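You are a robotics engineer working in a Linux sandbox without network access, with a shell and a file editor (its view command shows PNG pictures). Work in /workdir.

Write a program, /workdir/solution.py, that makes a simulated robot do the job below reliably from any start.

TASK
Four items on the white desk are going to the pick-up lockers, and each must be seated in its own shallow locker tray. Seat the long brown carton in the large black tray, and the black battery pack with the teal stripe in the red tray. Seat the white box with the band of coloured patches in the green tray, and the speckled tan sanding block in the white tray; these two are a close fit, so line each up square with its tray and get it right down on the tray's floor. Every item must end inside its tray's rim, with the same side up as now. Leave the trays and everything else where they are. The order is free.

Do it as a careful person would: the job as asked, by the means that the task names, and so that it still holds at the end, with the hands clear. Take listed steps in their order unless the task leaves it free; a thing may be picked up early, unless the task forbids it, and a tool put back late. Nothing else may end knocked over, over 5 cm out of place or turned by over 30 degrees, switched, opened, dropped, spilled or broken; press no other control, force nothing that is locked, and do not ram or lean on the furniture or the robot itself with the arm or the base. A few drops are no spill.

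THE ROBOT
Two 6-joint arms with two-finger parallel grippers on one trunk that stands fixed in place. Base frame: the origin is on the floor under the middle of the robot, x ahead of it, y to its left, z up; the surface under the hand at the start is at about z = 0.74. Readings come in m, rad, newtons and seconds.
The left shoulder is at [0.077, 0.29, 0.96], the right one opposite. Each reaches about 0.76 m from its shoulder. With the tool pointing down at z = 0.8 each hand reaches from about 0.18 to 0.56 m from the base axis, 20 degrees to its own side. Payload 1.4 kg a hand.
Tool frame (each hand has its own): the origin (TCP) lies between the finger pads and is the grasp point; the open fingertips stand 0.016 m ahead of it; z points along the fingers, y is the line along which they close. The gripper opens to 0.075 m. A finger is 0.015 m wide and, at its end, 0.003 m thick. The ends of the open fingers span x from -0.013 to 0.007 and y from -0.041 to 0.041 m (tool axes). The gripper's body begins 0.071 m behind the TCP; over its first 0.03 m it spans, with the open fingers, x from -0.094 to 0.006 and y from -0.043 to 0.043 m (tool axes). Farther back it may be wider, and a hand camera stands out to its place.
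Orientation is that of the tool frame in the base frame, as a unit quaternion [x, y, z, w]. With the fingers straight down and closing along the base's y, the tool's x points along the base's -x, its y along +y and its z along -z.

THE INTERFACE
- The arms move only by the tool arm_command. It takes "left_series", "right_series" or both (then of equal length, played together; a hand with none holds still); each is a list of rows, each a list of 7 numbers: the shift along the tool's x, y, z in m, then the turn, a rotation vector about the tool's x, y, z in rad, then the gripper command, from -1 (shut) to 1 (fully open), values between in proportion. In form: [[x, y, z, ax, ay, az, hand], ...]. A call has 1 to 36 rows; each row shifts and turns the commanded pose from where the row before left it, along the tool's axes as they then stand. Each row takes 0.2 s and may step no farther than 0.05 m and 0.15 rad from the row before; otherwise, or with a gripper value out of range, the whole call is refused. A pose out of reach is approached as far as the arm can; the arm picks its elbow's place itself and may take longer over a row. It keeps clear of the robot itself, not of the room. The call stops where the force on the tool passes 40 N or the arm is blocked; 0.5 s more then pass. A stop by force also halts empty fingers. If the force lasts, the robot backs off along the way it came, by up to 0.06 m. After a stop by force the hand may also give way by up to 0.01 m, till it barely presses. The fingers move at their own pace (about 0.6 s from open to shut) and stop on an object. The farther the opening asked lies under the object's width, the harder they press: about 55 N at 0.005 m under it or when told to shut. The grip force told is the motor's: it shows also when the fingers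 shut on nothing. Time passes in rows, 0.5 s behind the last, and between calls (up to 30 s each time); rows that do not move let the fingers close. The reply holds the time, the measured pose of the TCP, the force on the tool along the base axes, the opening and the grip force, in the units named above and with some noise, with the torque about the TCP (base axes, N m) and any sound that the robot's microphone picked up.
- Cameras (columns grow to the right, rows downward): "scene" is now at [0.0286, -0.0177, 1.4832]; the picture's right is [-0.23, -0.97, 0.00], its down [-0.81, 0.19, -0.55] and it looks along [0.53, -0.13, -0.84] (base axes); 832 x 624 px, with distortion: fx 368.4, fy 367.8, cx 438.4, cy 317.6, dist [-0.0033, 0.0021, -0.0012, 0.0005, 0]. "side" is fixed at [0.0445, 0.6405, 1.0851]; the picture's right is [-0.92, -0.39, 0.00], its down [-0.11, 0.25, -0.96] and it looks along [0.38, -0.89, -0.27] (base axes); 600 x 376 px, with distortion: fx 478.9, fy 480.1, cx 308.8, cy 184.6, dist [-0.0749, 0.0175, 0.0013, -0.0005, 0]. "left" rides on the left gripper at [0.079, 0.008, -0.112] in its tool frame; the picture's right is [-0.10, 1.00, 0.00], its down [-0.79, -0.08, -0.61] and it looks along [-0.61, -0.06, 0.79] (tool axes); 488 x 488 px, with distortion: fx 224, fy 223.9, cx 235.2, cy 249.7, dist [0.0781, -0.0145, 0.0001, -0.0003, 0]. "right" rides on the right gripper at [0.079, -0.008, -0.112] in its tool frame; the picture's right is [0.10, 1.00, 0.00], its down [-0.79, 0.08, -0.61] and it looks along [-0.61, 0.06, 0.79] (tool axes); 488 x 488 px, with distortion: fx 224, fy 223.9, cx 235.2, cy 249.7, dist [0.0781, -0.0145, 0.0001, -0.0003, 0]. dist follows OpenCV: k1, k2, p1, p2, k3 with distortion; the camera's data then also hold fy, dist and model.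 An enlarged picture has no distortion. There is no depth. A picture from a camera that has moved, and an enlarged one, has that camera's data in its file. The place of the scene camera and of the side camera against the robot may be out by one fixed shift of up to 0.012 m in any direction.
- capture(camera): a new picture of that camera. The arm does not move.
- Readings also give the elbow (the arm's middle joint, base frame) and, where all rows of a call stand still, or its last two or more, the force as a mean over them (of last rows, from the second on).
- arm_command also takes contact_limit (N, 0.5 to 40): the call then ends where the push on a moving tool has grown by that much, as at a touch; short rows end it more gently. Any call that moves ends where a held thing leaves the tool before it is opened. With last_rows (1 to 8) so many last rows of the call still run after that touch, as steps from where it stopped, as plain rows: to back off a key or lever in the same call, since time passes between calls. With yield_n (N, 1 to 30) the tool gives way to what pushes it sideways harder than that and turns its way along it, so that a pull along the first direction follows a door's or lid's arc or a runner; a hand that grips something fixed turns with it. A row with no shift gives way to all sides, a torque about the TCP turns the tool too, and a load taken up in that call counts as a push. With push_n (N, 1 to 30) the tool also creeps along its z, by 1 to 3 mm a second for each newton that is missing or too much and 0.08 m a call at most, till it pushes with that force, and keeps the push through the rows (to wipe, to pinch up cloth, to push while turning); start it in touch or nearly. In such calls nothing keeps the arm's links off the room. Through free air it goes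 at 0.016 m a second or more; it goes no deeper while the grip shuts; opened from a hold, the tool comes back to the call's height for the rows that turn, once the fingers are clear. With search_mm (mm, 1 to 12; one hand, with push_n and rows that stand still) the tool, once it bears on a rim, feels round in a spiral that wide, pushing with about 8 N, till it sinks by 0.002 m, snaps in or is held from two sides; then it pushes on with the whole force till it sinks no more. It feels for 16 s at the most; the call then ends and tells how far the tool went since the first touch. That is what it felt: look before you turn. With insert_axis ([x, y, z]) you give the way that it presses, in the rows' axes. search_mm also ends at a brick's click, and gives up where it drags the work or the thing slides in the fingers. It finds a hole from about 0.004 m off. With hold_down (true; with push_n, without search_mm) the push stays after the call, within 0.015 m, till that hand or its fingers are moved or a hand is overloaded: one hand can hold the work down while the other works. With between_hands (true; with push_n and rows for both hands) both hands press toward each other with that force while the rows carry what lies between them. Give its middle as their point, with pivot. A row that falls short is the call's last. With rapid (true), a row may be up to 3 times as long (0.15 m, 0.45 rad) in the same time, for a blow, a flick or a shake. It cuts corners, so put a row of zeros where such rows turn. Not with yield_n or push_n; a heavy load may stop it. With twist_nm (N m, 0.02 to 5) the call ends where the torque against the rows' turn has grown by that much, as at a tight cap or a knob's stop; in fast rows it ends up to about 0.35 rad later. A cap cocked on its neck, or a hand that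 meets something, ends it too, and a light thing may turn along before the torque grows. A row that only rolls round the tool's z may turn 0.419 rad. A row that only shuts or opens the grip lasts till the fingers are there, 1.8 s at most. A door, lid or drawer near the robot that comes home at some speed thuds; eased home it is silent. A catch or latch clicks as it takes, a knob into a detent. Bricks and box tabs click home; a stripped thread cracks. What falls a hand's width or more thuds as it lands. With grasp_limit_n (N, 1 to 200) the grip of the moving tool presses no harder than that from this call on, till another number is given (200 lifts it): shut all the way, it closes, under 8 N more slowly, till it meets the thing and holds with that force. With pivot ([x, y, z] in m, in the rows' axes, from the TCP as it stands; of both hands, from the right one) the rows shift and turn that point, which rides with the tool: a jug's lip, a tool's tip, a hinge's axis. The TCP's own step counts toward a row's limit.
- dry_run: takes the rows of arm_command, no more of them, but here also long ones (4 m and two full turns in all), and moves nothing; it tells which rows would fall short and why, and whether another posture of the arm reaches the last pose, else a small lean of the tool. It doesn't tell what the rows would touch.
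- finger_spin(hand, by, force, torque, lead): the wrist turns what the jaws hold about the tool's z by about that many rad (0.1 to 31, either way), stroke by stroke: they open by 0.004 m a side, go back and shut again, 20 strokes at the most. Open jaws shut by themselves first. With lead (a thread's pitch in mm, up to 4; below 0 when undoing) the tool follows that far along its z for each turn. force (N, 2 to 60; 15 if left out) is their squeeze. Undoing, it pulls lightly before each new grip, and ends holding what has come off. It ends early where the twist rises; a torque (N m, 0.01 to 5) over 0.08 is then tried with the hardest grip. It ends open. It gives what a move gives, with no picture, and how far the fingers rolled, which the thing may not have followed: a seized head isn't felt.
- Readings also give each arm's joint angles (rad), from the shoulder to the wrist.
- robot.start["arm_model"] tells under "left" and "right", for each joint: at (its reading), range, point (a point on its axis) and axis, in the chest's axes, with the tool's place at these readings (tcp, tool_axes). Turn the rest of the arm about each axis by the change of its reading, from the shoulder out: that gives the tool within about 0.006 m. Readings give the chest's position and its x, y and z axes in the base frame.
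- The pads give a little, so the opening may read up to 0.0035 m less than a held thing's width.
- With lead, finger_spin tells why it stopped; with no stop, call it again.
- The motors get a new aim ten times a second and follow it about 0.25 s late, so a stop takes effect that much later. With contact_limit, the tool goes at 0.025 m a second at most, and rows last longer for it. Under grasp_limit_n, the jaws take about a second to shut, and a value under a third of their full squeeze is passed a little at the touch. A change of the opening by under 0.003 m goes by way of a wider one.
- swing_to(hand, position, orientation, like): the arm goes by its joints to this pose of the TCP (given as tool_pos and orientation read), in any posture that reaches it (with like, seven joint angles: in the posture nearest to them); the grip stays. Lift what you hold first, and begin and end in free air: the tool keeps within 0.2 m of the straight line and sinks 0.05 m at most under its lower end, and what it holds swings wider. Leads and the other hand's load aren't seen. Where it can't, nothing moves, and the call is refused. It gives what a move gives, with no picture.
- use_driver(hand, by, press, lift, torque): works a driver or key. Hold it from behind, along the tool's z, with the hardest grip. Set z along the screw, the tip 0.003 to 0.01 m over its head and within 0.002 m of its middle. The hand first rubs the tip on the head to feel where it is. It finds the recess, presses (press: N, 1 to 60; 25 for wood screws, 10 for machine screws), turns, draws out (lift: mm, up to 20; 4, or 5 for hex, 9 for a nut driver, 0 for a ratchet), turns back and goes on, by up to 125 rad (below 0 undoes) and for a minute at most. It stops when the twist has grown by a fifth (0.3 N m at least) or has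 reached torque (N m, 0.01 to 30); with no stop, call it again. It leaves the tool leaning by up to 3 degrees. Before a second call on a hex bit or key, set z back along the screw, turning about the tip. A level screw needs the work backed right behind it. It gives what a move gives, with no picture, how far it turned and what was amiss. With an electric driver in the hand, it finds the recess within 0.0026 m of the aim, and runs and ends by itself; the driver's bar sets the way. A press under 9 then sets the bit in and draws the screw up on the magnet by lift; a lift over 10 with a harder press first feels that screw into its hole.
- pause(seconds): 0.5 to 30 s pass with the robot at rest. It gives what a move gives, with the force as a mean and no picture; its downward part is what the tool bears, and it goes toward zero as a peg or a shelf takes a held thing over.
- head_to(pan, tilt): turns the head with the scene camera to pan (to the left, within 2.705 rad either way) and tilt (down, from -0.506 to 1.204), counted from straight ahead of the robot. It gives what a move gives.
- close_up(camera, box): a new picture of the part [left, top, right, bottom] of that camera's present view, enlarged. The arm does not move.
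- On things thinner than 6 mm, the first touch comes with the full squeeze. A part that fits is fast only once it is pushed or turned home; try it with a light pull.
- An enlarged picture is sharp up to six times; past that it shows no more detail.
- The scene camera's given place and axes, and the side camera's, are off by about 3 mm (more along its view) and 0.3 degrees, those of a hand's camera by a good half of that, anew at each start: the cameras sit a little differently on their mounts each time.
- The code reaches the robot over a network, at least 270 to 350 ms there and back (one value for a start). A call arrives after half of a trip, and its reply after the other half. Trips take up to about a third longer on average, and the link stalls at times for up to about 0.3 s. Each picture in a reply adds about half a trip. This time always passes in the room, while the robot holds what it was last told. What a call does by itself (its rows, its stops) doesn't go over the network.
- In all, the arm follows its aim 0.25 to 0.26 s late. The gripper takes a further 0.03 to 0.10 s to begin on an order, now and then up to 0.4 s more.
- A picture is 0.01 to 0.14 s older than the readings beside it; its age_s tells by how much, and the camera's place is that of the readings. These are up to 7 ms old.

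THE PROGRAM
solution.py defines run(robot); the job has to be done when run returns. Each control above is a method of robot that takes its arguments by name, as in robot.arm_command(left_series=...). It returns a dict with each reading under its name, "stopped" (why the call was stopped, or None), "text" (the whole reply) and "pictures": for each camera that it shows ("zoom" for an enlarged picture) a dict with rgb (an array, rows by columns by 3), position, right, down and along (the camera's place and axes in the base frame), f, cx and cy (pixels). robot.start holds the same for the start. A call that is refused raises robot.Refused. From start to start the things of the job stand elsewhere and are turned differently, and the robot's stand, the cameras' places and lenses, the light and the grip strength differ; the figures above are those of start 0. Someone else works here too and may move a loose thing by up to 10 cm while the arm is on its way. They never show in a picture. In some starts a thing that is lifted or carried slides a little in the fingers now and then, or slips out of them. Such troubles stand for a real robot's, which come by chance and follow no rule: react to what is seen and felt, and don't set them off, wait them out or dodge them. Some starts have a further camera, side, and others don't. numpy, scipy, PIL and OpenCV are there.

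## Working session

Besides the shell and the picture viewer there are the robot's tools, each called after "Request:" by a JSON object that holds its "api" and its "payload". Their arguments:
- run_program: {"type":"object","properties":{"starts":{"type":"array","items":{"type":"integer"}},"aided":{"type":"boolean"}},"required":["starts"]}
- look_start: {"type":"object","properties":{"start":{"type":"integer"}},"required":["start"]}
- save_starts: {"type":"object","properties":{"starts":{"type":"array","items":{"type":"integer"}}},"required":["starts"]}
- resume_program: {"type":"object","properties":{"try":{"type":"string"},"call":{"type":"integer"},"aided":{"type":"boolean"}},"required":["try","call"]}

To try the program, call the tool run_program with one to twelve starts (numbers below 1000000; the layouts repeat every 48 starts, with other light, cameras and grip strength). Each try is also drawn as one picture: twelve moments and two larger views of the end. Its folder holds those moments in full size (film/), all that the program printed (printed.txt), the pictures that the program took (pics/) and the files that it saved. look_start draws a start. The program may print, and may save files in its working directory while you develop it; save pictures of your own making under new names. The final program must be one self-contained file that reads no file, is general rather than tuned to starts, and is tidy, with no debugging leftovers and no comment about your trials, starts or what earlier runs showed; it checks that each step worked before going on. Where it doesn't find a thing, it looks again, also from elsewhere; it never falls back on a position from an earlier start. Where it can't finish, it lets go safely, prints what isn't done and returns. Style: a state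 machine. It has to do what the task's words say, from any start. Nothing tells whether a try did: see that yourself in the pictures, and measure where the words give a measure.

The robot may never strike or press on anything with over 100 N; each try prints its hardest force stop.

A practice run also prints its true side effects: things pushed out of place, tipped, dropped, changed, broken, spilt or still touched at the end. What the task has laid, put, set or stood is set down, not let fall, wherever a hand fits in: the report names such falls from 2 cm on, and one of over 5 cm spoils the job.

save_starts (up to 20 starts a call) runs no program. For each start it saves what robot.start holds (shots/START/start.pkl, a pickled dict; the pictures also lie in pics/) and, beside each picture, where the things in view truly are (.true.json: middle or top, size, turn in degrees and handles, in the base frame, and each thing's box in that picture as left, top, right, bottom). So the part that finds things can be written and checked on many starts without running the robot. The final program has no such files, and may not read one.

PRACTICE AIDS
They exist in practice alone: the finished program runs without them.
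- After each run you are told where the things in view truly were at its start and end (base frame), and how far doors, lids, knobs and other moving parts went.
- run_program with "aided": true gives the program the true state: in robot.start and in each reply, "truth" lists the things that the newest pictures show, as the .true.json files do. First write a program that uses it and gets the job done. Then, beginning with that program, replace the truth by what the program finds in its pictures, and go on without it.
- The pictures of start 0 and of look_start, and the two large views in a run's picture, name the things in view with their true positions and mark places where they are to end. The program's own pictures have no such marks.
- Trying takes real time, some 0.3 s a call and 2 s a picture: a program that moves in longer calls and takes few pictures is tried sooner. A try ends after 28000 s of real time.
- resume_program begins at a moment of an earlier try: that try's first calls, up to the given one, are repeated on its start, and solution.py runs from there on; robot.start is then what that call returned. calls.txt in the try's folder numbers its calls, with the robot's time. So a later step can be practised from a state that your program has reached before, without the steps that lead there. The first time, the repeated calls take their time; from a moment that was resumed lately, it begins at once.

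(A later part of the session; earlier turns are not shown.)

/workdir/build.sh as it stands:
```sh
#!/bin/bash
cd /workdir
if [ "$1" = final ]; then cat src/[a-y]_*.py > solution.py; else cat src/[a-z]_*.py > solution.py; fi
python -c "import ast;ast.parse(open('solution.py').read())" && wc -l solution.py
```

View /workdir/v/m.png

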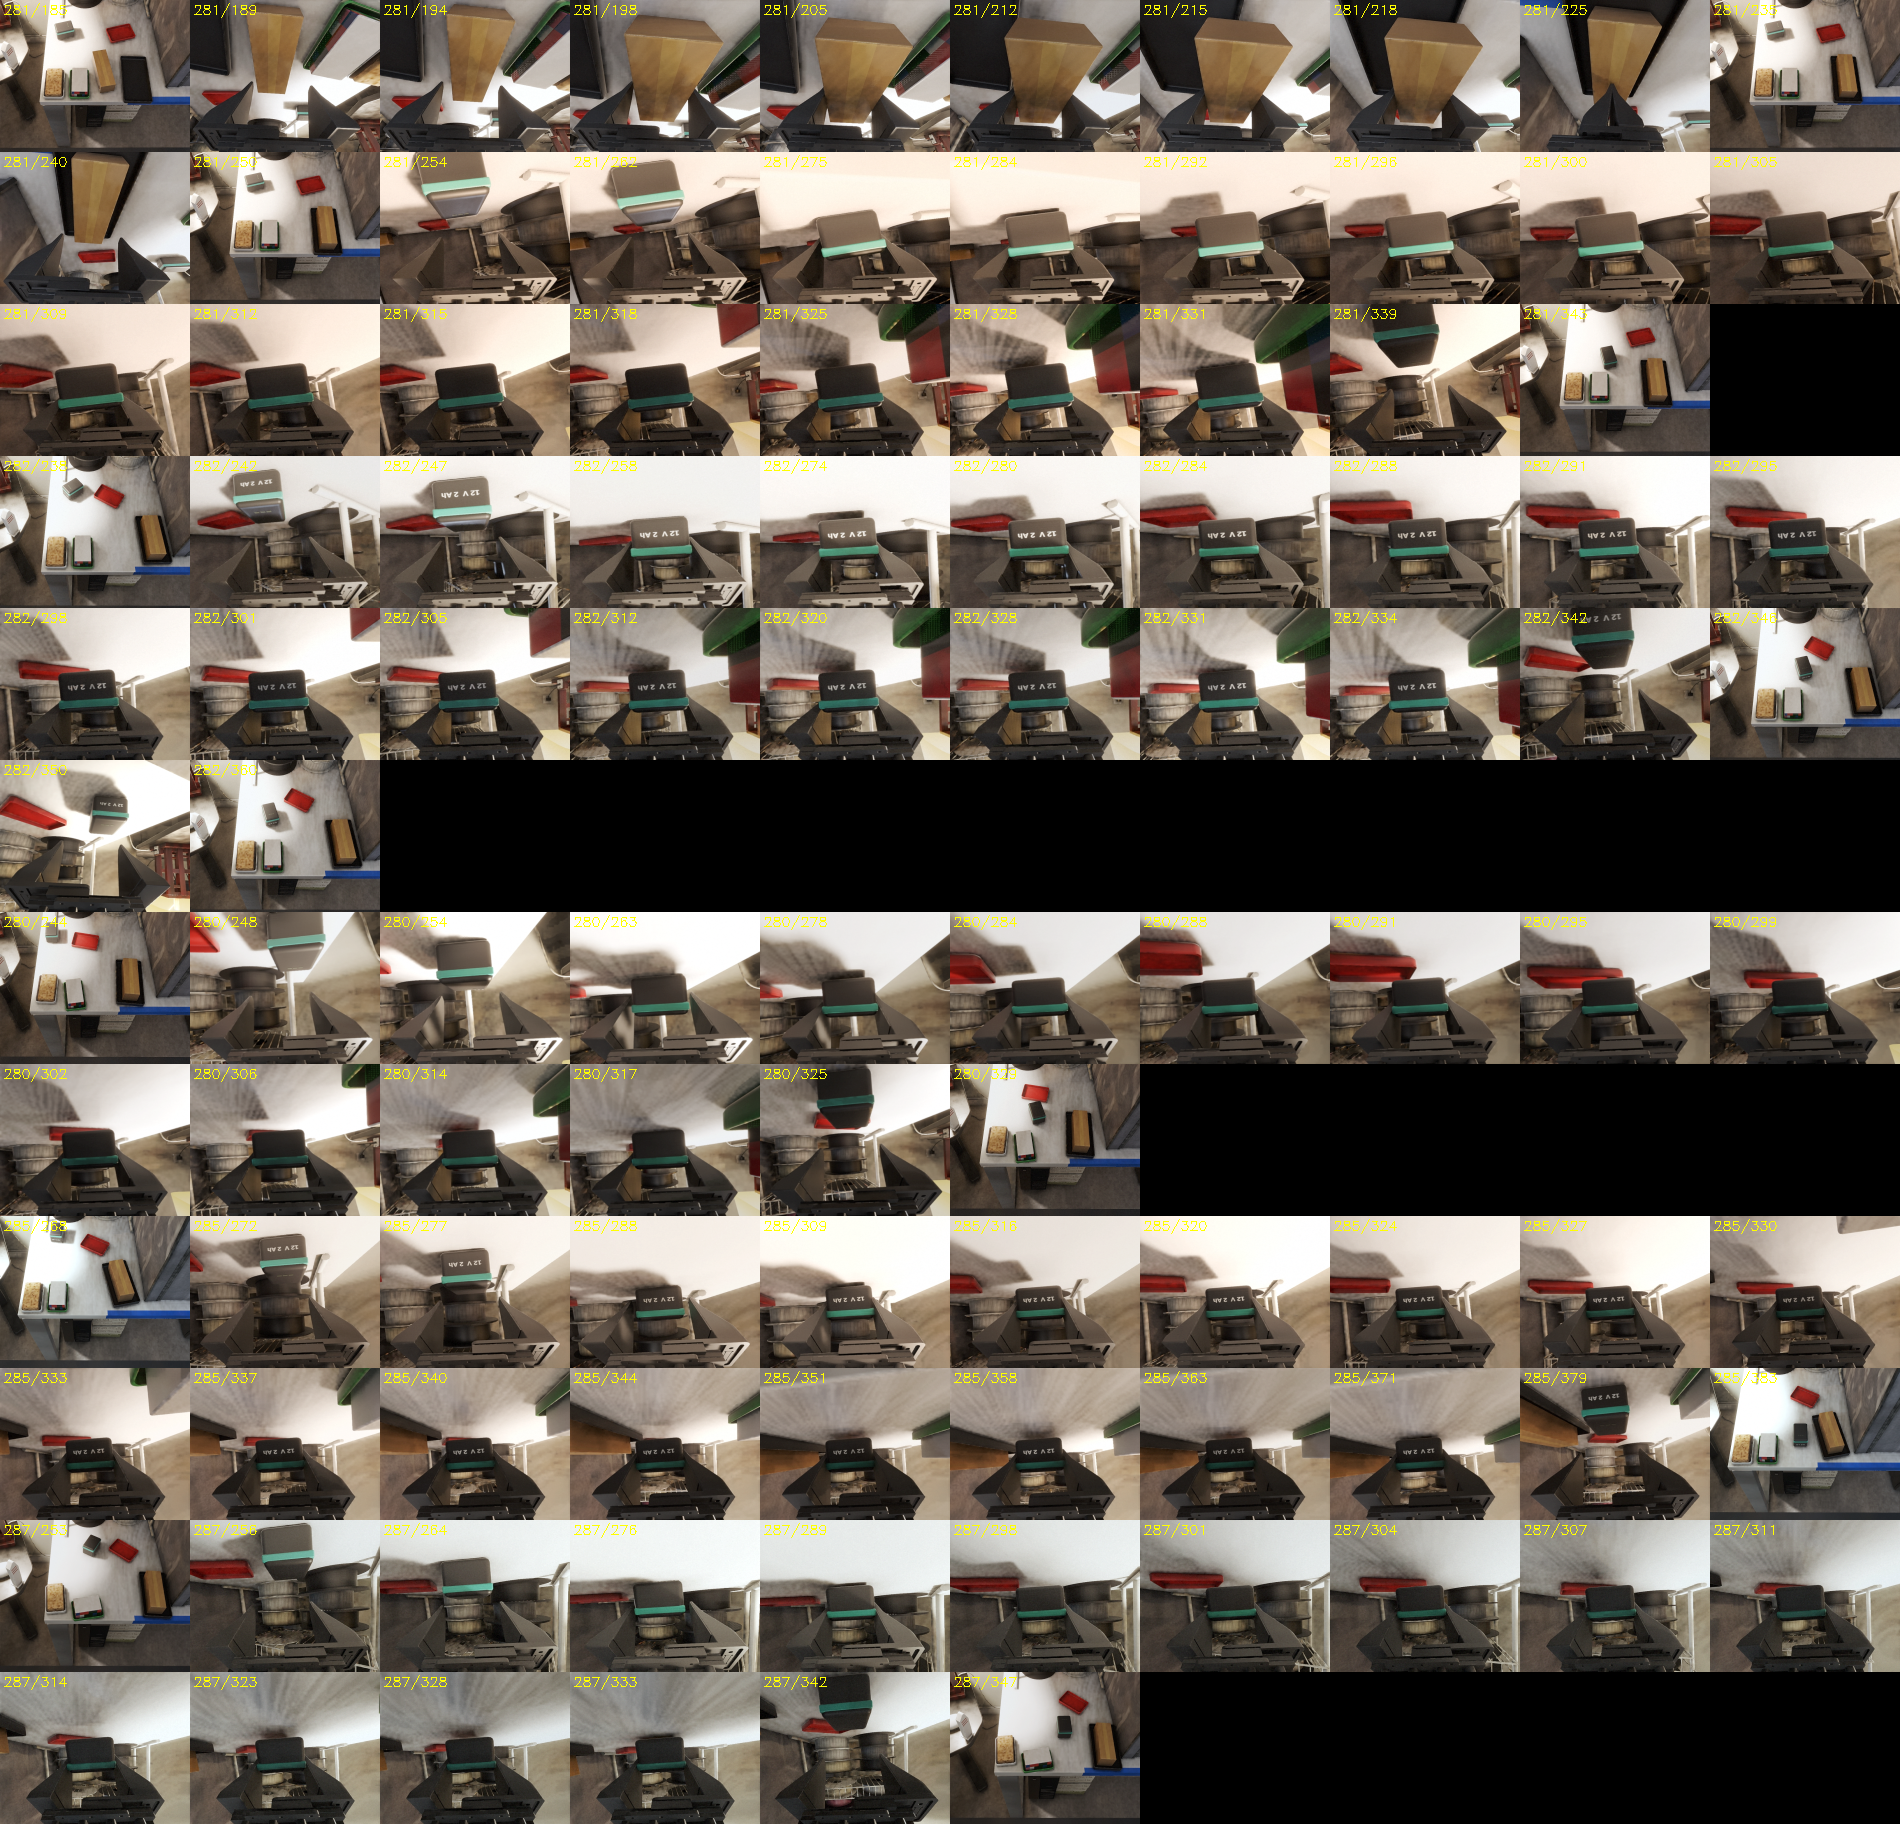

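```bash
cd /workdir; ./build.sh
```

```text
1998 solution.py
```

Request:
{"api": "run_program", "payload": {"starts": [223,212,199,219,211,209,203,215,197,213], "aided": true}}

```text
start 223: the program ran to its end; ended at 703 s after 423 calls; force stops 0; side effects: none; picture: runs/033_start223/film.png
truly, at the start (base frame, m): small carton middle [0.506, -0.033, 0.766], turned -8.0 degrees; scrap tray top [0.546, -0.188, 0.744], turned 177.0 degrees; box of colour swatches middle [0.571, 0.099, 0.762], turned 159.0 degrees; pass tray top [0.409, 0.093, 0.744], turned -173.0 degrees; sanding block middle [0.572, 0.209, 0.755], turned -175.0 degrees; bearing tray top [0.404, 0.209, 0.744], turned 17.0 degrees; battery pack middle [0.678, 0.221, 0.765], turned -1.0 degrees; reject tray top [0.688, -0.033, 0.744], turned -53.0 degrees; bearing tray middle [0.404, 0.209, 0.748], turned 17.0 degrees; pass tray middle [0.409, 0.093, 0.748], turned -173.0 degrees; printed feather ornament middle [0.517, 0.377, 0.804], turned -30.0 degrees; scrap tray middle [0.546, -0.188, 0.75], turned 177.0 degrees; computer mouse middle [0.565, 0.45, 0.763], turned -65.0 degrees; hair spray can cap middle [0.535, 0.55, 0.963], turned -82.0 degrees; hair spray can middle [0.535, 0.55, 0.855], turned -82.0 degrees; reject tray middle [0.688, -0.033, 0.748], turned -53.0 degrees
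truly, at the end (base frame, m): small carton middle [0.545, -0.181, 0.77], turned -2.0 degrees; scrap tray top [0.546, -0.188, 0.744], turned 177.0 degrees; box of colour swatches middle [0.408, 0.092, 0.766], turned -173.0 degrees; pass tray top [0.409, 0.093, 0.744], turned -173.0 degrees; sanding block middle [0.405, 0.21, 0.759], turned -163.0 degrees; bearing tray top [0.404, 0.209, 0.744], turned 17.0 degrees; battery pack middle [0.686, -0.033, 0.769], turned 36.0 degrees; reject tray top [0.688, -0.033, 0.744], turned -53.0 degrees; left tent flap middle [0.411, -0.527, 1.138], turned to 0.0 degrees (shut 0.0, open 88.0); bearing tray middle [0.404, 0.209, 0.748], turned 17.0 degrees; left tent hem middle [0.411, -0.528, 0.78], turned to 0.0 degrees (shut 0.0, open 88.0); printed feather ornament middle [0.517, 0.377, 0.804], turned -30.0 degrees; hair spray can cap middle [0.535, 0.55, 0.963], turned -82.0 degrees; pass tray middle [0.409, 0.093, 0.748], turned -173.0 degrees
truly, parts that move: left tent flap turns from 0 (shut) to 88 (open) degrees: 0 at the start, 0 to 0 on the way, 0 at the end; left tent hem turns from 0 (shut) to 88 (open) degrees: 0 at the start, 0 to 0 on the way, 0 at the end; table lamp switch turns from -19 (shut) to 19 (open) degrees: 19 at the start, 19 to 19 on the way, 19 at the end
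All four items are seated.

start 212: the program ran to its end; ended at 634 s after 401 calls; force stops 0; side effects: none; picture: runs/033_start212/film.png
truly, at the start (base frame, m): small carton middle [0.425, -0.133, 0.766], turned -12.0 degrees; scrap tray top [0.445, -0.287, 0.744], turned -172.0 degrees; box of colour swatches middle [0.508, 0.007, 0.762], turned -23.0 degrees; pass tray top [0.37, -0.005, 0.744], turned 0.0 degrees; sanding block middle [0.52, 0.1, 0.755], turned 0.0 degrees; bearing tray top [0.356, 0.107, 0.744], turned -20.0 degrees; battery pack middle [0.644, -0.003, 0.765], turned 0.0 degrees; reject tray top [0.639, -0.163, 0.744], turned 81.0 degrees; bearing tray middle [0.356, 0.107, 0.748], turned -20.0 degrees; pass tray middle [0.37, -0.005, 0.748], turned 0.0 degrees; scrap tray middle [0.445, -0.287, 0.75], turned -172.0 degrees; printed feather ornament middle [0.467, 0.277, 0.804], turned -30.0 degrees; reject tray middle [0.639, -0.163, 0.748], turned 81.0 degrees; computer mouse middle [0.515, 0.35, 0.763], turned -65.0 degrees; hair spray can cap middle [0.485, 0.45, 0.963], turned -82.0 degrees; hair spray can middle [0.485, 0.45, 0.855], turned -82.0 degrees
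truly, at the end (base frame, m): small carton middle [0.444, -0.281, 0.77], turned 10.0 degrees; scrap tray top [0.445, -0.287, 0.744], turned -172.0 degrees; box of colour swatches middle [0.369, -0.005, 0.766], turned 0.0 degrees; pass tray top [0.37, -0.005, 0.744], turned 0.0 degrees; sanding block middle [0.353, 0.107, 0.759], turned -19.0 degrees; bearing tray top [0.355, 0.107, 0.744], turned -19.0 degrees; battery pack middle [0.631, -0.161, 0.769], turned 173.0 degrees; reject tray top [0.639, -0.163, 0.744], turned 81.0 degrees; hair spray can cap middle [0.485, 0.45, 0.963], turned -82.0 degrees; left tent flap middle [0.361, -0.627, 1.138], turned to 0.0 degrees (shut 0.0, open 88.0); printed feather ornament middle [0.467, 0.277, 0.804], turned -30.0 degrees; hair spray can middle [0.485, 0.45, 0.855], turned -82.0 degrees; scrap tray middle [0.445, -0.287, 0.75], turned -172.0 degrees; bearing tray middle [0.355, 0.107, 0.748], turned -19.0 degrees; computer mouse middle [0.515, 0.35, 0.763], turned -65.0 degrees
truly, parts that move: left tent flap turns from 0 (shut) to 88 (open) degrees: 0 at the start, 0 to 0 on the way, 0 at the end; table lamp switch turns from -19 (shut) to 19 (open) degrees: 19 at the start, 19 to 19 on the way, 19 at the end; left tent hem turns from 0 (shut) to 88 (open) degrees: 0 at the start, 0 to 0 on the way, 0 at the end
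All four items are seated.

start 199: the program ran to its end; ended at 635 s after 382 calls; force stops 0; side effects: none; picture: runs/033_start199/film.png
truly, at the start (base frame, m): small carton middle [0.421, -0.103, 0.766], turned -180.0 degrees; scrap tray top [0.471, -0.251, 0.744], turned -178.0 degrees; box of colour swatches middle [0.474, 0.0, 0.762], turned 89.0 degrees; pass tray top [0.37, -0.005, 0.744], turned 0.0 degrees; sanding block middle [0.651, 0.103, 0.755], turned -142.0 degrees; bearing tray top [0.353, 0.096, 0.744], turned -177.0 degrees; battery pack middle [0.675, -0.126, 0.765], turned -2.0 degrees; reject tray top [0.57, -0.12, 0.744], turned -90.0 degrees; bearing tray middle [0.353, 0.096, 0.748], turned -177.0 degrees; pass tray middle [0.37, -0.005, 0.748], turned 0.0 degrees; printed feather ornament middle [0.467, 0.277, 0.804], turned -30.0 degrees; scrap tray middle [0.471, -0.251, 0.75], turned -178.0 degrees; computer mouse middle [0.515, 0.35, 0.763], turned -65.0 degrees; reject tray middle [0.57, -0.12, 0.748], turned -90.0 degrees; hair spray can cap middle [0.485, 0.45, 0.963], turned -82.0 degrees; hair spray can middle [0.485, 0.45, 0.855], turned -82.0 degrees
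truly, at the end (base frame, m): small carton middle [0.469, -0.25, 0.77], turned -178.0 degrees; scrap tray top [0.471, -0.251, 0.744], turned -178.0 degrees; box of colour swatches middle [0.369, -0.007, 0.766], turned 180.0 degrees; pass tray top [0.37, -0.005, 0.744], turned 0.0 degrees; sanding block middle [0.355, 0.097, 0.759], turned -175.0 degrees; bearing tray top [0.355, 0.095, 0.744], turned -176.0 degrees; battery pack middle [0.57, -0.121, 0.769], turned 0.0 degrees; reject tray top [0.57, -0.12, 0.744], turned -90.0 degrees; hair spray can cap middle [0.485, 0.45, 0.963], turned -82.0 degrees; left tent flap middle [0.361, -0.627, 1.138], turned to 0.0 degrees (shut 0.0, open 88.0); printed feather ornament middle [0.467, 0.277, 0.804], turned -30.0 degrees; hair spray can middle [0.485, 0.45, 0.855], turned -82.0 degrees; bearing tray middle [0.355, 0.095, 0.748], turned -176.0 degrees; scrap tray middle [0.471, -0.251, 0.75], turned -178.0 degrees; computer mouse middle [0.515, 0.35, 0.763], turned -65.0 degrees
truly, parts that move: left tent flap turns from 0 (shut) to 88 (open) degrees: 0 at the start, 0 to 0 on the way, 0 at the end; table lamp switch turns from -19 (shut) to 19 (open) degrees: 19 at the start, 19 to 19 on the way, 19 at the end
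All four items are seated.

start 219: the program ran to its end; ended at 450 s after 275 calls; force stops 0; side effects: none; picture: runs/033_start219/film.png
truly, at the start (base frame, m): small carton middle [0.368, -0.067, 0.766], turned -15.0 degrees; scrap tray top [0.342, -0.216, 0.744], turned 162.0 degrees; box of colour swatches middle [0.46, 0.045, 0.762], turned 0.0 degrees; pass tray top [0.32, 0.045, 0.744], turned 0.0 degrees; sanding block middle [0.488, 0.145, 0.755], turned 167.0 degrees; bearing tray top [0.32, 0.145, 0.744], turned 0.0 degrees; battery pack middle [0.629, 0.138, 0.765], turned 151.0 degrees; reject tray top [0.621, -0.127, 0.744], turned -85.0 degrees; printed feather ornament middle [0.417, 0.327, 0.804], turned -30.0 degrees; bearing tray middle [0.32, 0.145, 0.748], turned 0.0 degrees; scrap tray middle [0.342, -0.216, 0.75], turned 162.0 degrees; pass tray middle [0.32, 0.045, 0.748], turned 0.0 degrees; computer mouse middle [0.465, 0.4, 0.763], turned -65.0 degrees; hair spray can middle [0.435, 0.5, 0.855], turned -82.0 degrees; reject tray middle [0.621, -0.127, 0.748], turned -85.0 degrees; table lamp middle [0.645, 0.456, 0.981], turned -76.0 degrees
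truly, at the end (base frame, m): small carton middle [0.342, -0.214, 0.77], turned -19.0 degrees; scrap tray top [0.342, -0.216, 0.744], turned 162.0 degrees; box of colour swatches middle [0.319, 0.044, 0.766], turned 0.0 degrees; pass tray top [0.32, 0.045, 0.744], turned 0.0 degrees; sanding block middle [0.325, 0.147, 0.759], turned 179.0 degrees; bearing tray top [0.324, 0.152, 0.744], turned 0.0 degrees; battery pack middle [0.615, -0.127, 0.769], turned 9.0 degrees; reject tray top [0.621, -0.127, 0.744], turned -85.0 degrees; left tent flap middle [0.311, -0.577, 1.138], turned to 0.0 degrees (shut 0.0, open 88.0); hair spray can cap middle [0.435, 0.5, 0.963], turned -82.0 degrees; printed feather ornament middle [0.417, 0.327, 0.804], turned -30.0 degrees; scrap tray middle [0.342, -0.216, 0.75], turned 162.0 degrees; bearing tray middle [0.324, 0.152, 0.748], turned 0.0 degrees; hair spray can middle [0.435, 0.5, 0.855], turned -82.0 degrees; computer mouse middle [0.465, 0.4, 0.763], turned -65.0 degrees; left tent hem middle [0.311, -0.578, 0.78], turned to 0.0 degrees (shut 0.0, open 88.0)
truly, parts that move: left tent flap turns from 0 (shut) to 88 (open) degrees: 0 at the start, 0 to 0 on the way, 0 at the end; left tent hem turns from 0 (shut) to 88 (open) degrees: 0 at the start, 0 to 0 on the way, 0 at the end; table lamp switch turns from -19 (shut) to 19 (open) degrees: 19 at the start, 19 to 19 on the way, 19 at the end
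All four items are seated.

start 211: the program ran to its end; ended at 467 s after 293 calls; force stops 0; side effects: none; picture: runs/033_start211/film.png
truly, at the start (base frame, m): small carton middle [0.376, -0.151, 0.766], turned -176.0 degrees; scrap tray top [0.41, -0.278, 0.744], turned 16.0 degrees; box of colour swatches middle [0.495, -0.038, 0.762], turned 170.0 degrees; pass tray top [0.365, -0.015, 0.744], turned -3.0 degrees; sanding block middle [0.617, 0.11, 0.755], turned -91.0 degrees; bearing tray top [0.37, 0.095, 0.744], turned 0.0 degrees; battery pack middle [0.685, -0.058, 0.765], turned -117.0 degrees; reject tray top [0.61, -0.197, 0.744], turned 14.0 degrees; bearing tray middle [0.37, 0.095, 0.748], turned 0.0 degrees; pass tray middle [0.365, -0.015, 0.748], turned -3.0 degrees; scrap tray middle [0.41, -0.278, 0.75], turned 16.0 degrees; printed feather ornament middle [0.467, 0.277, 0.804], turned -30.0 degrees; reject tray middle [0.61, -0.197, 0.748], turned 14.0 degrees; computer mouse middle [0.515, 0.35, 0.763], turned -65.0 degrees; hair spray can cap middle [0.485, 0.45, 0.963], turned -82.0 degrees
truly, at the end (base frame, m): small carton middle [0.409, -0.277, 0.77], turned -165.0 degrees; scrap tray top [0.41, -0.278, 0.744], turned 16.0 degrees; box of colour swatches middle [0.363, -0.016, 0.766], turned 177.0 degrees; pass tray top [0.365, -0.015, 0.744], turned -3.0 degrees; sanding block middle [0.372, 0.094, 0.759], turned -180.0 degrees; bearing tray top [0.372, 0.099, 0.744], turned 1.0 degrees; battery pack middle [0.609, -0.199, 0.769], turned -79.0 degrees; reject tray top [0.609, -0.197, 0.744], turned 13.0 degrees; hair spray can cap middle [0.485, 0.45, 0.963], turned -82.0 degrees; left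 tent flap middle [0.361, -0.627, 1.138], turned to 0.0 degrees (shut 0.0, open 88.0); scrap tray middle [0.41, -0.278, 0.75], turned 16.0 degrees; printed feather ornament middle [0.467, 0.277, 0.804], turned -30.0 degrees; hair spray can middle [0.485, 0.45, 0.855], turned -82.0 degrees; bearing tray middle [0.372, 0.099, 0.748], turned 1.0 degrees; computer mouse middle [0.515, 0.35, 0.763], turned -65.0 degrees
truly, parts that move: left tent flap turns from 0 (shut) to 88 (open) degrees: 0 at the start, 0 to 0 on the way, 0 at the end; table lamp switch turns from -19 (shut) to 19 (open) degrees: 19 at the start, 19 to 19 on the way, 19 at the end; left tent hem turns from 0 (shut) to 88 (open) degrees: 0 at the start, 0 to 0 on the way, 0 at the end
All four items are seated.

start 209: the program ran to its end; ended at 703 s after 427 calls; force stops 0; side effects: none; picture: runs/033_start209/film.png
truly, at the start (base frame, m): small carton middle [0.417, -0.142, 0.766], turned 165.0 degrees; scrap tray top [0.42, -0.26, 0.744], turned 0.0 degrees; box of colour swatches middle [0.528, -0.002, 0.762], turned -16.0 degrees; pass tray top [0.354, -0.012, 0.744], turned -7.0 degrees; sanding block middle [0.52, 0.1, 0.755], turned 0.0 degrees; bearing tray top [0.387, 0.105, 0.744], turned -174.0 degrees; battery pack middle [0.673, 0.09, 0.765], turned -110.0 degrees; reject tray top [0.597, -0.187, 0.744], turned -86.0 degrees; bearing tray middle [0.387, 0.105, 0.748], turned -174.0 degrees; printed feather ornament middle [0.467, 0.277, 0.804], turned -30.0 degrees; scrap tray middle [0.42, -0.26, 0.75], turned 0.0 degrees; pass tray middle [0.354, -0.012, 0.748], turned -7.0 degrees; computer mouse middle [0.515, 0.35, 0.763], turned -65.0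 degrees; hair spray can cap middle [0.485, 0.45, 0.963], turned -82.0 degrees; reject tray middle [0.597, -0.187, 0.748], turned -86.0 degrees; hair spray can middle [0.485, 0.45, 0.855], turned -82.0 degrees
truly, at the end (base frame, m): small carton middle [0.418, -0.261, 0.77], turned -180.0 degrees; scrap tray top [0.42, -0.26, 0.744], turned 0.0 degrees; box of colour swatches middle [0.353, -0.012, 0.766], turned -7.0 degrees; pass tray top [0.354, -0.012, 0.744], turned -7.0 degrees; sanding block middle [0.389, 0.106, 0.759], turned 6.0 degrees; bearing tray top [0.387, 0.105, 0.744], turned -173.0 degrees; battery pack middle [0.589, -0.18, 0.769], turned -177.0 degrees; reject tray top [0.597, -0.187, 0.744], turned -86.0 degrees; hair spray can cap middle [0.485, 0.45, 0.963], turned -82.0 degrees; left tent flap middle [0.361, -0.627, 1.138], turned to 0.0 degrees (shut 0.0, open 88.0); printed feather ornament middle [0.467, 0.277, 0.804], turned -30.0 degrees; hair spray can middle [0.485, 0.45, 0.855], turned -82.0 degrees; scrap tray middle [0.42, -0.26, 0.75], turned 0.0 degrees; bearing tray middle [0.387, 0.105, 0.748], turned -173.0 degrees; computer mouse middle [0.515, 0.35, 0.763], turned -65.0 degrees
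truly, parts that move: left tent flap turns from 0 (shut) to 88 (open) degrees: 0 at the start, 0 to 0 on the way, 0 at the end; left tent left zip slides from 0 (shut) to 637 (open) mm: 0 at the start, 0 to 0 on the way, 0 at the end; table lamp switch turns from -19 (shut) to 19 (open) degrees: 19 at the start, 19 to 19 on the way, 19 at the end; computer tower power button slides from 0 (shut) to 3 (open) mm: -0 at the start, -0 to -0 on the way, -0 at the end; left tent hem turns from 0 (shut) to 88 (open) degrees: 0 at the start, 0 to 0 on the way, 0 at the end
All four items are seated.

start 203: the program ran to its end; ended at 639 s after 397 calls; force stops 0; side effects: none; picture: runs/033_start203/film.png
truly, at the start (base frame, m): small carton middle [0.468, -0.067, 0.766], turned -15.0 degrees; scrap tray top [0.458, -0.23, 0.744], turned -166.0 degrees; box of colour swatches middle [0.56, 0.045, 0.762], turned 0.0 degrees; pass tray top [0.42, 0.045, 0.744], turned 0.0 degrees; sanding block middle [0.618, 0.159, 0.755], turned -23.0 degrees; bearing tray top [0.42, 0.145, 0.744], turned 0.0 degrees; battery pack middle [0.697, 0.035, 0.765], turned -144.0 degrees; reject tray top [0.629, -0.137, 0.744], turned 84.0 degrees; bearing tray middle [0.42, 0.145, 0.748], turned 0.0 degrees; pass tray middle [0.42, 0.045, 0.748], turned 0.0 degrees; scrap tray middle [0.458, -0.23, 0.75], turned -166.0 degrees; printed feather ornament middle [0.517, 0.327, 0.804], turned -30.0 degrees; reject tray middle [0.629, -0.137, 0.748], turned 84.0 degrees; computer mouse middle [0.565, 0.4, 0.763], turned -65.0 degrees; hair spray can cap middle [0.535, 0.5, 0.963], turned -82.0 degrees
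truly, at the end (base frame, m): small carton middle [0.453, -0.224, 0.77], turned 13.0 degrees; scrap tray top [0.458, -0.23, 0.744], turned -166.0 degrees; box of colour swatches middle [0.419, 0.045, 0.766], turned 0.0 degrees; pass tray top [0.42, 0.045, 0.744], turned 0.0 degrees; sanding block middle [0.422, 0.145, 0.759], turned 0.0 degrees; bearing tray top [0.421, 0.145, 0.744], turned 0.0 degrees; battery pack middle [0.619, -0.137, 0.769], turned -6.0 degrees; reject tray top [0.628, -0.137, 0.744], turned 84.0 degrees; left tent flap middle [0.411, -0.577, 1.138], turned to 0.0 degrees (shut 0.0, open 88.0); hair spray can cap middle [0.535, 0.5, 0.963], turned -82.0 degrees; printed feather ornament middle [0.517, 0.327, 0.804], turned -30.0 degrees; scrap tray middle [0.458, -0.23, 0.75], turned -166.0 degrees; bearing tray middle [0.421, 0.145, 0.748], turned 0.0 degrees; hair spray can middle [0.535, 0.5, 0.855], turned -82.0 degrees; left tent hem middle [0.411, -0.578, 0.78], turned to 0.0 degrees (shut 0.0, open 88.0)
truly, parts that move: left tent flap turns from 0 (shut) to 88 (open) degrees: 0 at the start, 0 to 0 on the way, 0 at the end; left tent left zip slides from 0 (shut) to 637 (open) mm: 0 at the start, 0 to 0 on the way, 0 at the end; left tent hem turns from 0 (shut) to 88 (open) degrees: 0 at the start, 0 to 0 on the way, 0 at the end; table lamp switch turns from -19 (shut) to 19 (open) degrees: 19 at the start, 19 to 19 on the way, 19 at the end; computer tower power button slides from 0 (shut) to 3 (open) mm: -0 at the start, -0 to -0 on the way, -0 at the end
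All four items are seated.

start 215: the program ran to its end; ended at 544 s after 364 calls; force stops 0; side effects: none; picture: runs/033_start215/film.png
truly, at the start (base frame, m): small carton middle [0.419, -0.107, 0.766], turned 173.0 degrees; scrap tray top [0.412, -0.245, 0.744], turned 6.0 degrees; box of colour swatches middle [0.499, 0.062, 0.762], turned -15.0 degrees; pass tray top [0.349, 0.044, 0.744], turned 174.0 degrees; sanding block middle [0.52, 0.15, 0.755], turned 0.0 degrees; bearing tray top [0.37, 0.145, 0.744], turned 0.0 degrees; battery pack middle [0.659, 0.035, 0.765], turned 99.0 degrees; reject tray top [0.626, -0.099, 0.744], turned 32.0 degrees; bearing tray middle [0.37, 0.145, 0.748], turned 0.0 degrees; pass tray middle [0.349, 0.044, 0.748], turned 174.0 degrees; scrap tray middle [0.412, -0.245, 0.75], turned 6.0 degrees; printed feather ornament middle [0.467, 0.327, 0.804], turned -30.0 degrees; hair spray can cap middle [0.485, 0.5, 0.963], turned -82.0 degrees; computer mouse middle [0.515, 0.4, 0.763], turned -65.0 degrees; reject tray middle [0.626, -0.099, 0.748], turned 32.0 degrees; hair spray can middle [0.485, 0.5, 0.855], turned -82.0 degrees
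truly, at the end (base frame, m): small carton middle [0.401, -0.232, 0.77], turned -179.0 degrees; scrap tray top [0.412, -0.245, 0.744], turned 6.0 degrees; box of colour swatches middle [0.348, 0.044, 0.766], turned -6.0 degrees; pass tray top [0.349, 0.044, 0.744], turned 174.0 degrees; sanding block middle [0.375, 0.155, 0.759], turned 1.0 degrees; bearing tray top [0.375, 0.157, 0.744], turned 1.0 degrees; battery pack middle [0.659, 0.035, 0.765], turned 99.0 degrees; reject tray top [0.626, -0.099, 0.744], turned 32.0 degrees; scrap tray middle [0.412, -0.245, 0.75], turned 6.0 degrees; left tent flap middle [0.361, -0.577, 1.138], turned to 0.0 degrees (shut 0.0, open 88.0); pass tray middle [0.349, 0.044, 0.748], turned 174.0 degrees; reject tray middle [0.626, -0.099, 0.748], turned 32.0 degrees; left tent hem middle [0.361, -0.578, 0.78], turned to 0.0 degrees (shut 0.0, open 88.0); bearing tray middle [0.375, 0.157, 0.748], turned 1.0 degrees
truly, parts that move: left tent flap turns from 0 (shut) to 88 (open) degrees: 0 at the start, 0 to 0 on the way, 0 at the end; left tent hem turns from 0 (shut) to 88 (open) degrees: 0 at the start, 0 to 0 on the way, 0 at the end; table lamp switch turns from -19 (shut) to 19 (open) degrees: 19 at the start, 19 to 19 on the way, 19 at the end; computer tower power button slides from 0 (shut) to 3 (open) mm: -0 at the start, -0 to -0 on the way, -0 at the end
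The arms could not be parked: out of reach
Not done: the battery is not seated in the red tray.

start 197: the program ran to its end; ended at 472 s after 290 calls; force stops 0; side effects: none; picture: runs/033_start197/film.png
truly, at the start (base frame, m): small carton middle [0.421, -0.146, 0.766], turned 4.0 degrees; scrap tray top [0.489, -0.267, 0.744], turned -175.0 degrees; box of colour swatches middle [0.614, -0.003, 0.762], turned 174.0 degrees; pass tray top [0.42, -0.005, 0.744], turned 0.0 degrees; sanding block middle [0.645, 0.084, 0.755], turned -3.0 degrees; bearing tray top [0.396, 0.097, 0.744], turned 4.0 degrees; battery pack middle [0.737, -0.089, 0.765], turned -33.0 degrees; reject tray top [0.602, -0.132, 0.744], turned -161.0 degrees; scrap tray middle [0.489, -0.267, 0.75], turned -175.0 degrees; pass tray middle [0.42, -0.005, 0.748], turned 0.0 degrees; bearing tray middle [0.396, 0.097, 0.748], turned 4.0 degrees; reject tray middle [0.602, -0.132, 0.748], turned -161.0 degrees; printed feather ornament middle [0.517, 0.277, 0.804], turned -30.0 degrees; hair spray can cap middle [0.535, 0.45, 0.963], turned -82.0 degrees
truly, at the end (base frame, m): small carton middle [0.489, -0.269, 0.77], turned 5.0 degrees; scrap tray top [0.489, -0.267, 0.744], turned -175.0 degrees; box of colour swatches middle [0.419, -0.003, 0.766], turned 180.0 degrees; pass tray top [0.42, -0.005, 0.744], turned 0.0 degrees; sanding block middle [0.397, 0.098, 0.759], turned 4.0 degrees; bearing tray top [0.398, 0.097, 0.744], turned 5.0 degrees; battery pack middle [0.598, -0.128, 0.769], turned -70.0 degrees; reject tray top [0.602, -0.132, 0.744], turned -161.0 degrees; hair spray can cap middle [0.535, 0.45, 0.963], turned -82.0 degrees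; left tent flap middle [0.411, -0.627, 1.138], turned to 0.0 degrees (shut 0.0, open 88.0); printed feather ornament middle [0.517, 0.277, 0.804], turned -30.0 degrees; hair spray can middle [0.535, 0.45, 0.855], turned -82.0 degrees; scrap tray middle [0.489, -0.267, 0.75], turned -175.0 degrees; bearing tray middle [0.398, 0.097, 0.748], turned 5.0 degrees
truly, parts that move: left tent flap turns from 0 (shut) to 88 (open) degrees: 0 at the start, 0 to 0 on the way, 0 at the end; table lamp switch turns from -19 (shut) to 19 (open) degrees: 19 at the start, 19 to 19 on the way, 19 at the end; left tent hem turns from 0 (shut) to 88 (open) degrees: 0 at the start, 0 to 0 on the way, 0 at the end
All four items are seated.

start 213: the program ran to its end; ended at 464 s after 285 calls; force stops 0; side effects: none; picture: runs/033_start213/film.png
truly, at the start (base frame, m): small carton middle [0.381, -0.04, 0.766], turned -164.0 degrees; scrap tray top [0.517, -0.172, 0.744], turned 173.0 degrees; box of colour swatches middle [0.502, 0.183, 0.762], turned 89.0 degrees; pass tray top [0.37, 0.095, 0.744], turned 0.0 degrees; sanding block middle [0.622, 0.188, 0.755], turned -7.0 degrees; bearing tray top [0.37, 0.195, 0.744], turned 0.0 degrees; battery pack middle [0.64, 0.11, 0.765], turned -90.0 degrees; reject tray top [0.632, -0.004, 0.744], turned 39.0 degrees; bearing tray middle [0.37, 0.195, 0.748], turned 0.0 degrees; printed feather ornament middle [0.467, 0.377, 0.804], turned -30.0 degrees; pass tray middle [0.37, 0.095, 0.748], turned 0.0 degrees; hair spray can cap middle [0.485, 0.55, 0.963], turned -82.0 degrees; scrap tray middle [0.517, -0.172, 0.75], turned 173.0 degrees; computer mouse middle [0.515, 0.45, 0.763], turned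 -65.0 degrees; hair spray can middle [0.485, 0.55, 0.855], turned -82.0 degrees
truly, at the end (base frame, m): small carton middle [0.514, -0.165, 0.77], turned 173.0 degrees; scrap tray top [0.517, -0.172, 0.744], turned 173.0 degrees; box of colour swatches middle [0.37, 0.095, 0.766], turned -1.0 degrees; pass tray top [0.37, 0.095, 0.744], turned 0.0 degrees; sanding block middle [0.37, 0.196, 0.759], turned 0.0 degrees; bearing tray top [0.37, 0.195, 0.744], turned 0.0 degrees; battery pack middle [0.629, 0.002, 0.769], turned -55.0 degrees; reject tray top [0.632, -0.004, 0.744], turned 39.0 degrees; left tent flap middle [0.361, -0.527, 1.138], turned to 0.0 degrees (shut 0.0, open 88.0); bearing tray middle [0.37, 0.195, 0.748], turned 0.0 degrees; printed feather ornament middle [0.467, 0.377, 0.804], turned -30.0 degrees; left tent hem middle [0.361, -0.528, 0.78], turned to 0.0 degrees (shut 0.0, open 88.0); hair spray can cap middle [0.485, 0.55, 0.963], turned -82.0 degrees; pass tray middle [0.37, 0.095, 0.748], turned 0.0 degrees; hair spray can middle [0.485, 0.55, 0.855], turned -82.0 degrees; scrap tray middle [0.517, -0.172, 0.75], turned 173.0 degrees
truly, parts that move: left tent flap turns from 0 (shut) to 88 (open) degrees: 0 at the start, 0 to 0 on the way, 0 at the end; left tent hem turns from 0 (shut) to 88 (open) degrees: 0 at the start, 0 to 0 on the way, 0 at the end; table lamp switch turns from -19 (shut) to 19 (open) degrees: 19 at the start, 19 to 19 on the way, 19 at the end
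All four items are seated.
```

```bash
cd /workdir; cp final_032.py solution.py; python st.py 033
```

```text
033_start197 box:r45/s0/r36/c5 block:l40/s0/r40/c4 arton:r10/s0/r148/c2 ttery:r55/s10/r17/c12 END calls 290 t 471.3 cpu 63.4 qmin 0.40
033_start199 box:r25/s0/r56/c5 look#2 {'white box'} WITHDRAW@22 whox:0.77(MOVED 61) box:l35/s0/r32/c4 block:l55/s7/r27/c9 arton:r15/s0/r136/c3 ttery:r40/s20/r11/c21 END calls 382 t 634.3 cpu 86.4 qmin 0.00
033_start203 box:l30/s0/r61/c4 block:l30/s0/r59/c3 arton:r10/s0/r65/c4 ttery:l55/s7/r20/c25> ttery:r20/s0/r104/c9 END calls 397 t 638.3 cpu 73.2 qmin 0.33
033_start209 box:l30/s0/r64/c3 block:l20/s0/r76/c2 !STOPPED 108 stopped in row 6 (left hand): the held thing lef RECOVER@108 WITHDRAW@110 block:l20/s0/r75/c2 arton:r15/s0/r160/c2 ttery:l55/s0/r99/c15 !STOPPED 272 stopped in row 1 (left hand): the held thing lef RECOVER@272 WITHDRAW@273 ttery:l55/s0/r117/c16 RECOVER@314 WITHDRAW@314 ttery:l55/s0/r128/c16 END calls 427 t 702.2 cpu 97.5 qmin 0.00
033_start211 box:r20/s0/r64/c2 block:l-5/s14/r15/c12 arton:r5/s0/r172/c3 ttery:r40/s16/r9/c17 END calls 293 t 466.0 cpu 65.8 qmin 0.00
033_start212 box:l25/s0/r53/c3 block:l25/s0/r80/c2 arton:r5/s0/r93/c7 ttery:l55/s22/r16/c35> ttery:r30/s0/r105/c10 END calls 401 t 633.2 cpu 82.9 qmin 0.36
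033_start213 box:l0/s0/r85/c3 block:l30/s0/r57/c6 arton:r40/s0/r254/c5 ttery:l55/s0/r100/c16 look#59 {'red tray'} END calls 285 t 463.4 cpu 69.3 qmin 0.40
033_start215 box:l20/s0/r80/c3 block:l15/s0/r75/c2 block:l5/s0/r156/c2 arton:l50/s0/r128/c15 !KEY 273 left hand out of reach, approached as far as the arm RECOVER@273 WITHDRAW@274 !KEY 277 left hand out of reach, approached as far as the arm !KEY 279 left hand out of reach, approached as far as the arm !KEY 283 left hand out of reach, approached as far as the arm RECOVER@283 WITHDRAW@284 !KEY 291 left hand out of reach, approached as far as the arm RECOVER@291 WITHDRAW@292 !KEY 298 left hand out of reach, approached as far as the arm !KEY 302 left hand out of reach, approached as far as the arm RECOVER@302 WITHDRAW@303 !KEY 306 left hand out of reach, approached as far as the arm !KEY 308 left hand out of reach, approached as far as the arm !KEY 312 left hand out of reach, approached as far as the arm RECOVER@312 WITHDRAW@313 !KEY 316 left hand out of reach, approached as far as the arm !KEY 318 left hand out of reach, approached as far as the arm !KEY 322 left hand out of reach, approached as far as the arm RECOVER@322 WITHDRAW@323 !KEY 326 left hand out of reach, approached as far as the arm !KEY 328 left hand out of reach, approached as far as the arm !KEY 332 left hand out of reach, approached as far as the arm RECOVER@332 WITHDRAW@333 !KEY 336 left hand out of reach, approached as far as the arm !KEY 338 left hand out of reach, approached as far as the arm !KEY 342 left hand out of reach, approached as far as the arm RECOVER@342 WITHDRAW@343 !KEY 346 left hand out of reach, approached as far as the arm !KEY 348 left hand out of reach, approached as far as the arm !KEY 352 left hand out of reach, approached as far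 as the arm RECOVER@352 WITHDRAW@353 !KEY 356 left hand out of reach, approached as far as the arm !KEY 358 left hand out of reach, approached as far as the arm !KEY 362 left hand out of reach, approached as far as the arm RECOVER@362 !KEY 364 left hand out of reach, approached as far as the arm END calls 364 t 544.3 cpu 58.7 qmin 0.55
033_start219 box:l10/s0/r65/c3 block:l10/s0/r86/c2 whay:0.61(MOVED 11) arton:r20/s0/r176/c4 ttery:l55/s10/r22/c20 bary:0.73(MOVED 8) END calls 275 t 449.4 cpu 72.8 qmin 0.00
033_start223 look#1 {'white box'} WITHDRAW@13 whox:0.76(MOVED 98) box:l40/s0/r31/c6 block:l25/s0/r77/c2 arton:r35/s0/r112/c6 ttery:l-10/s22/r12/c40> ttery:l55/s0/r73/c9 END calls 423 t 702.2 cpu 85.0 qmin 0.00
```

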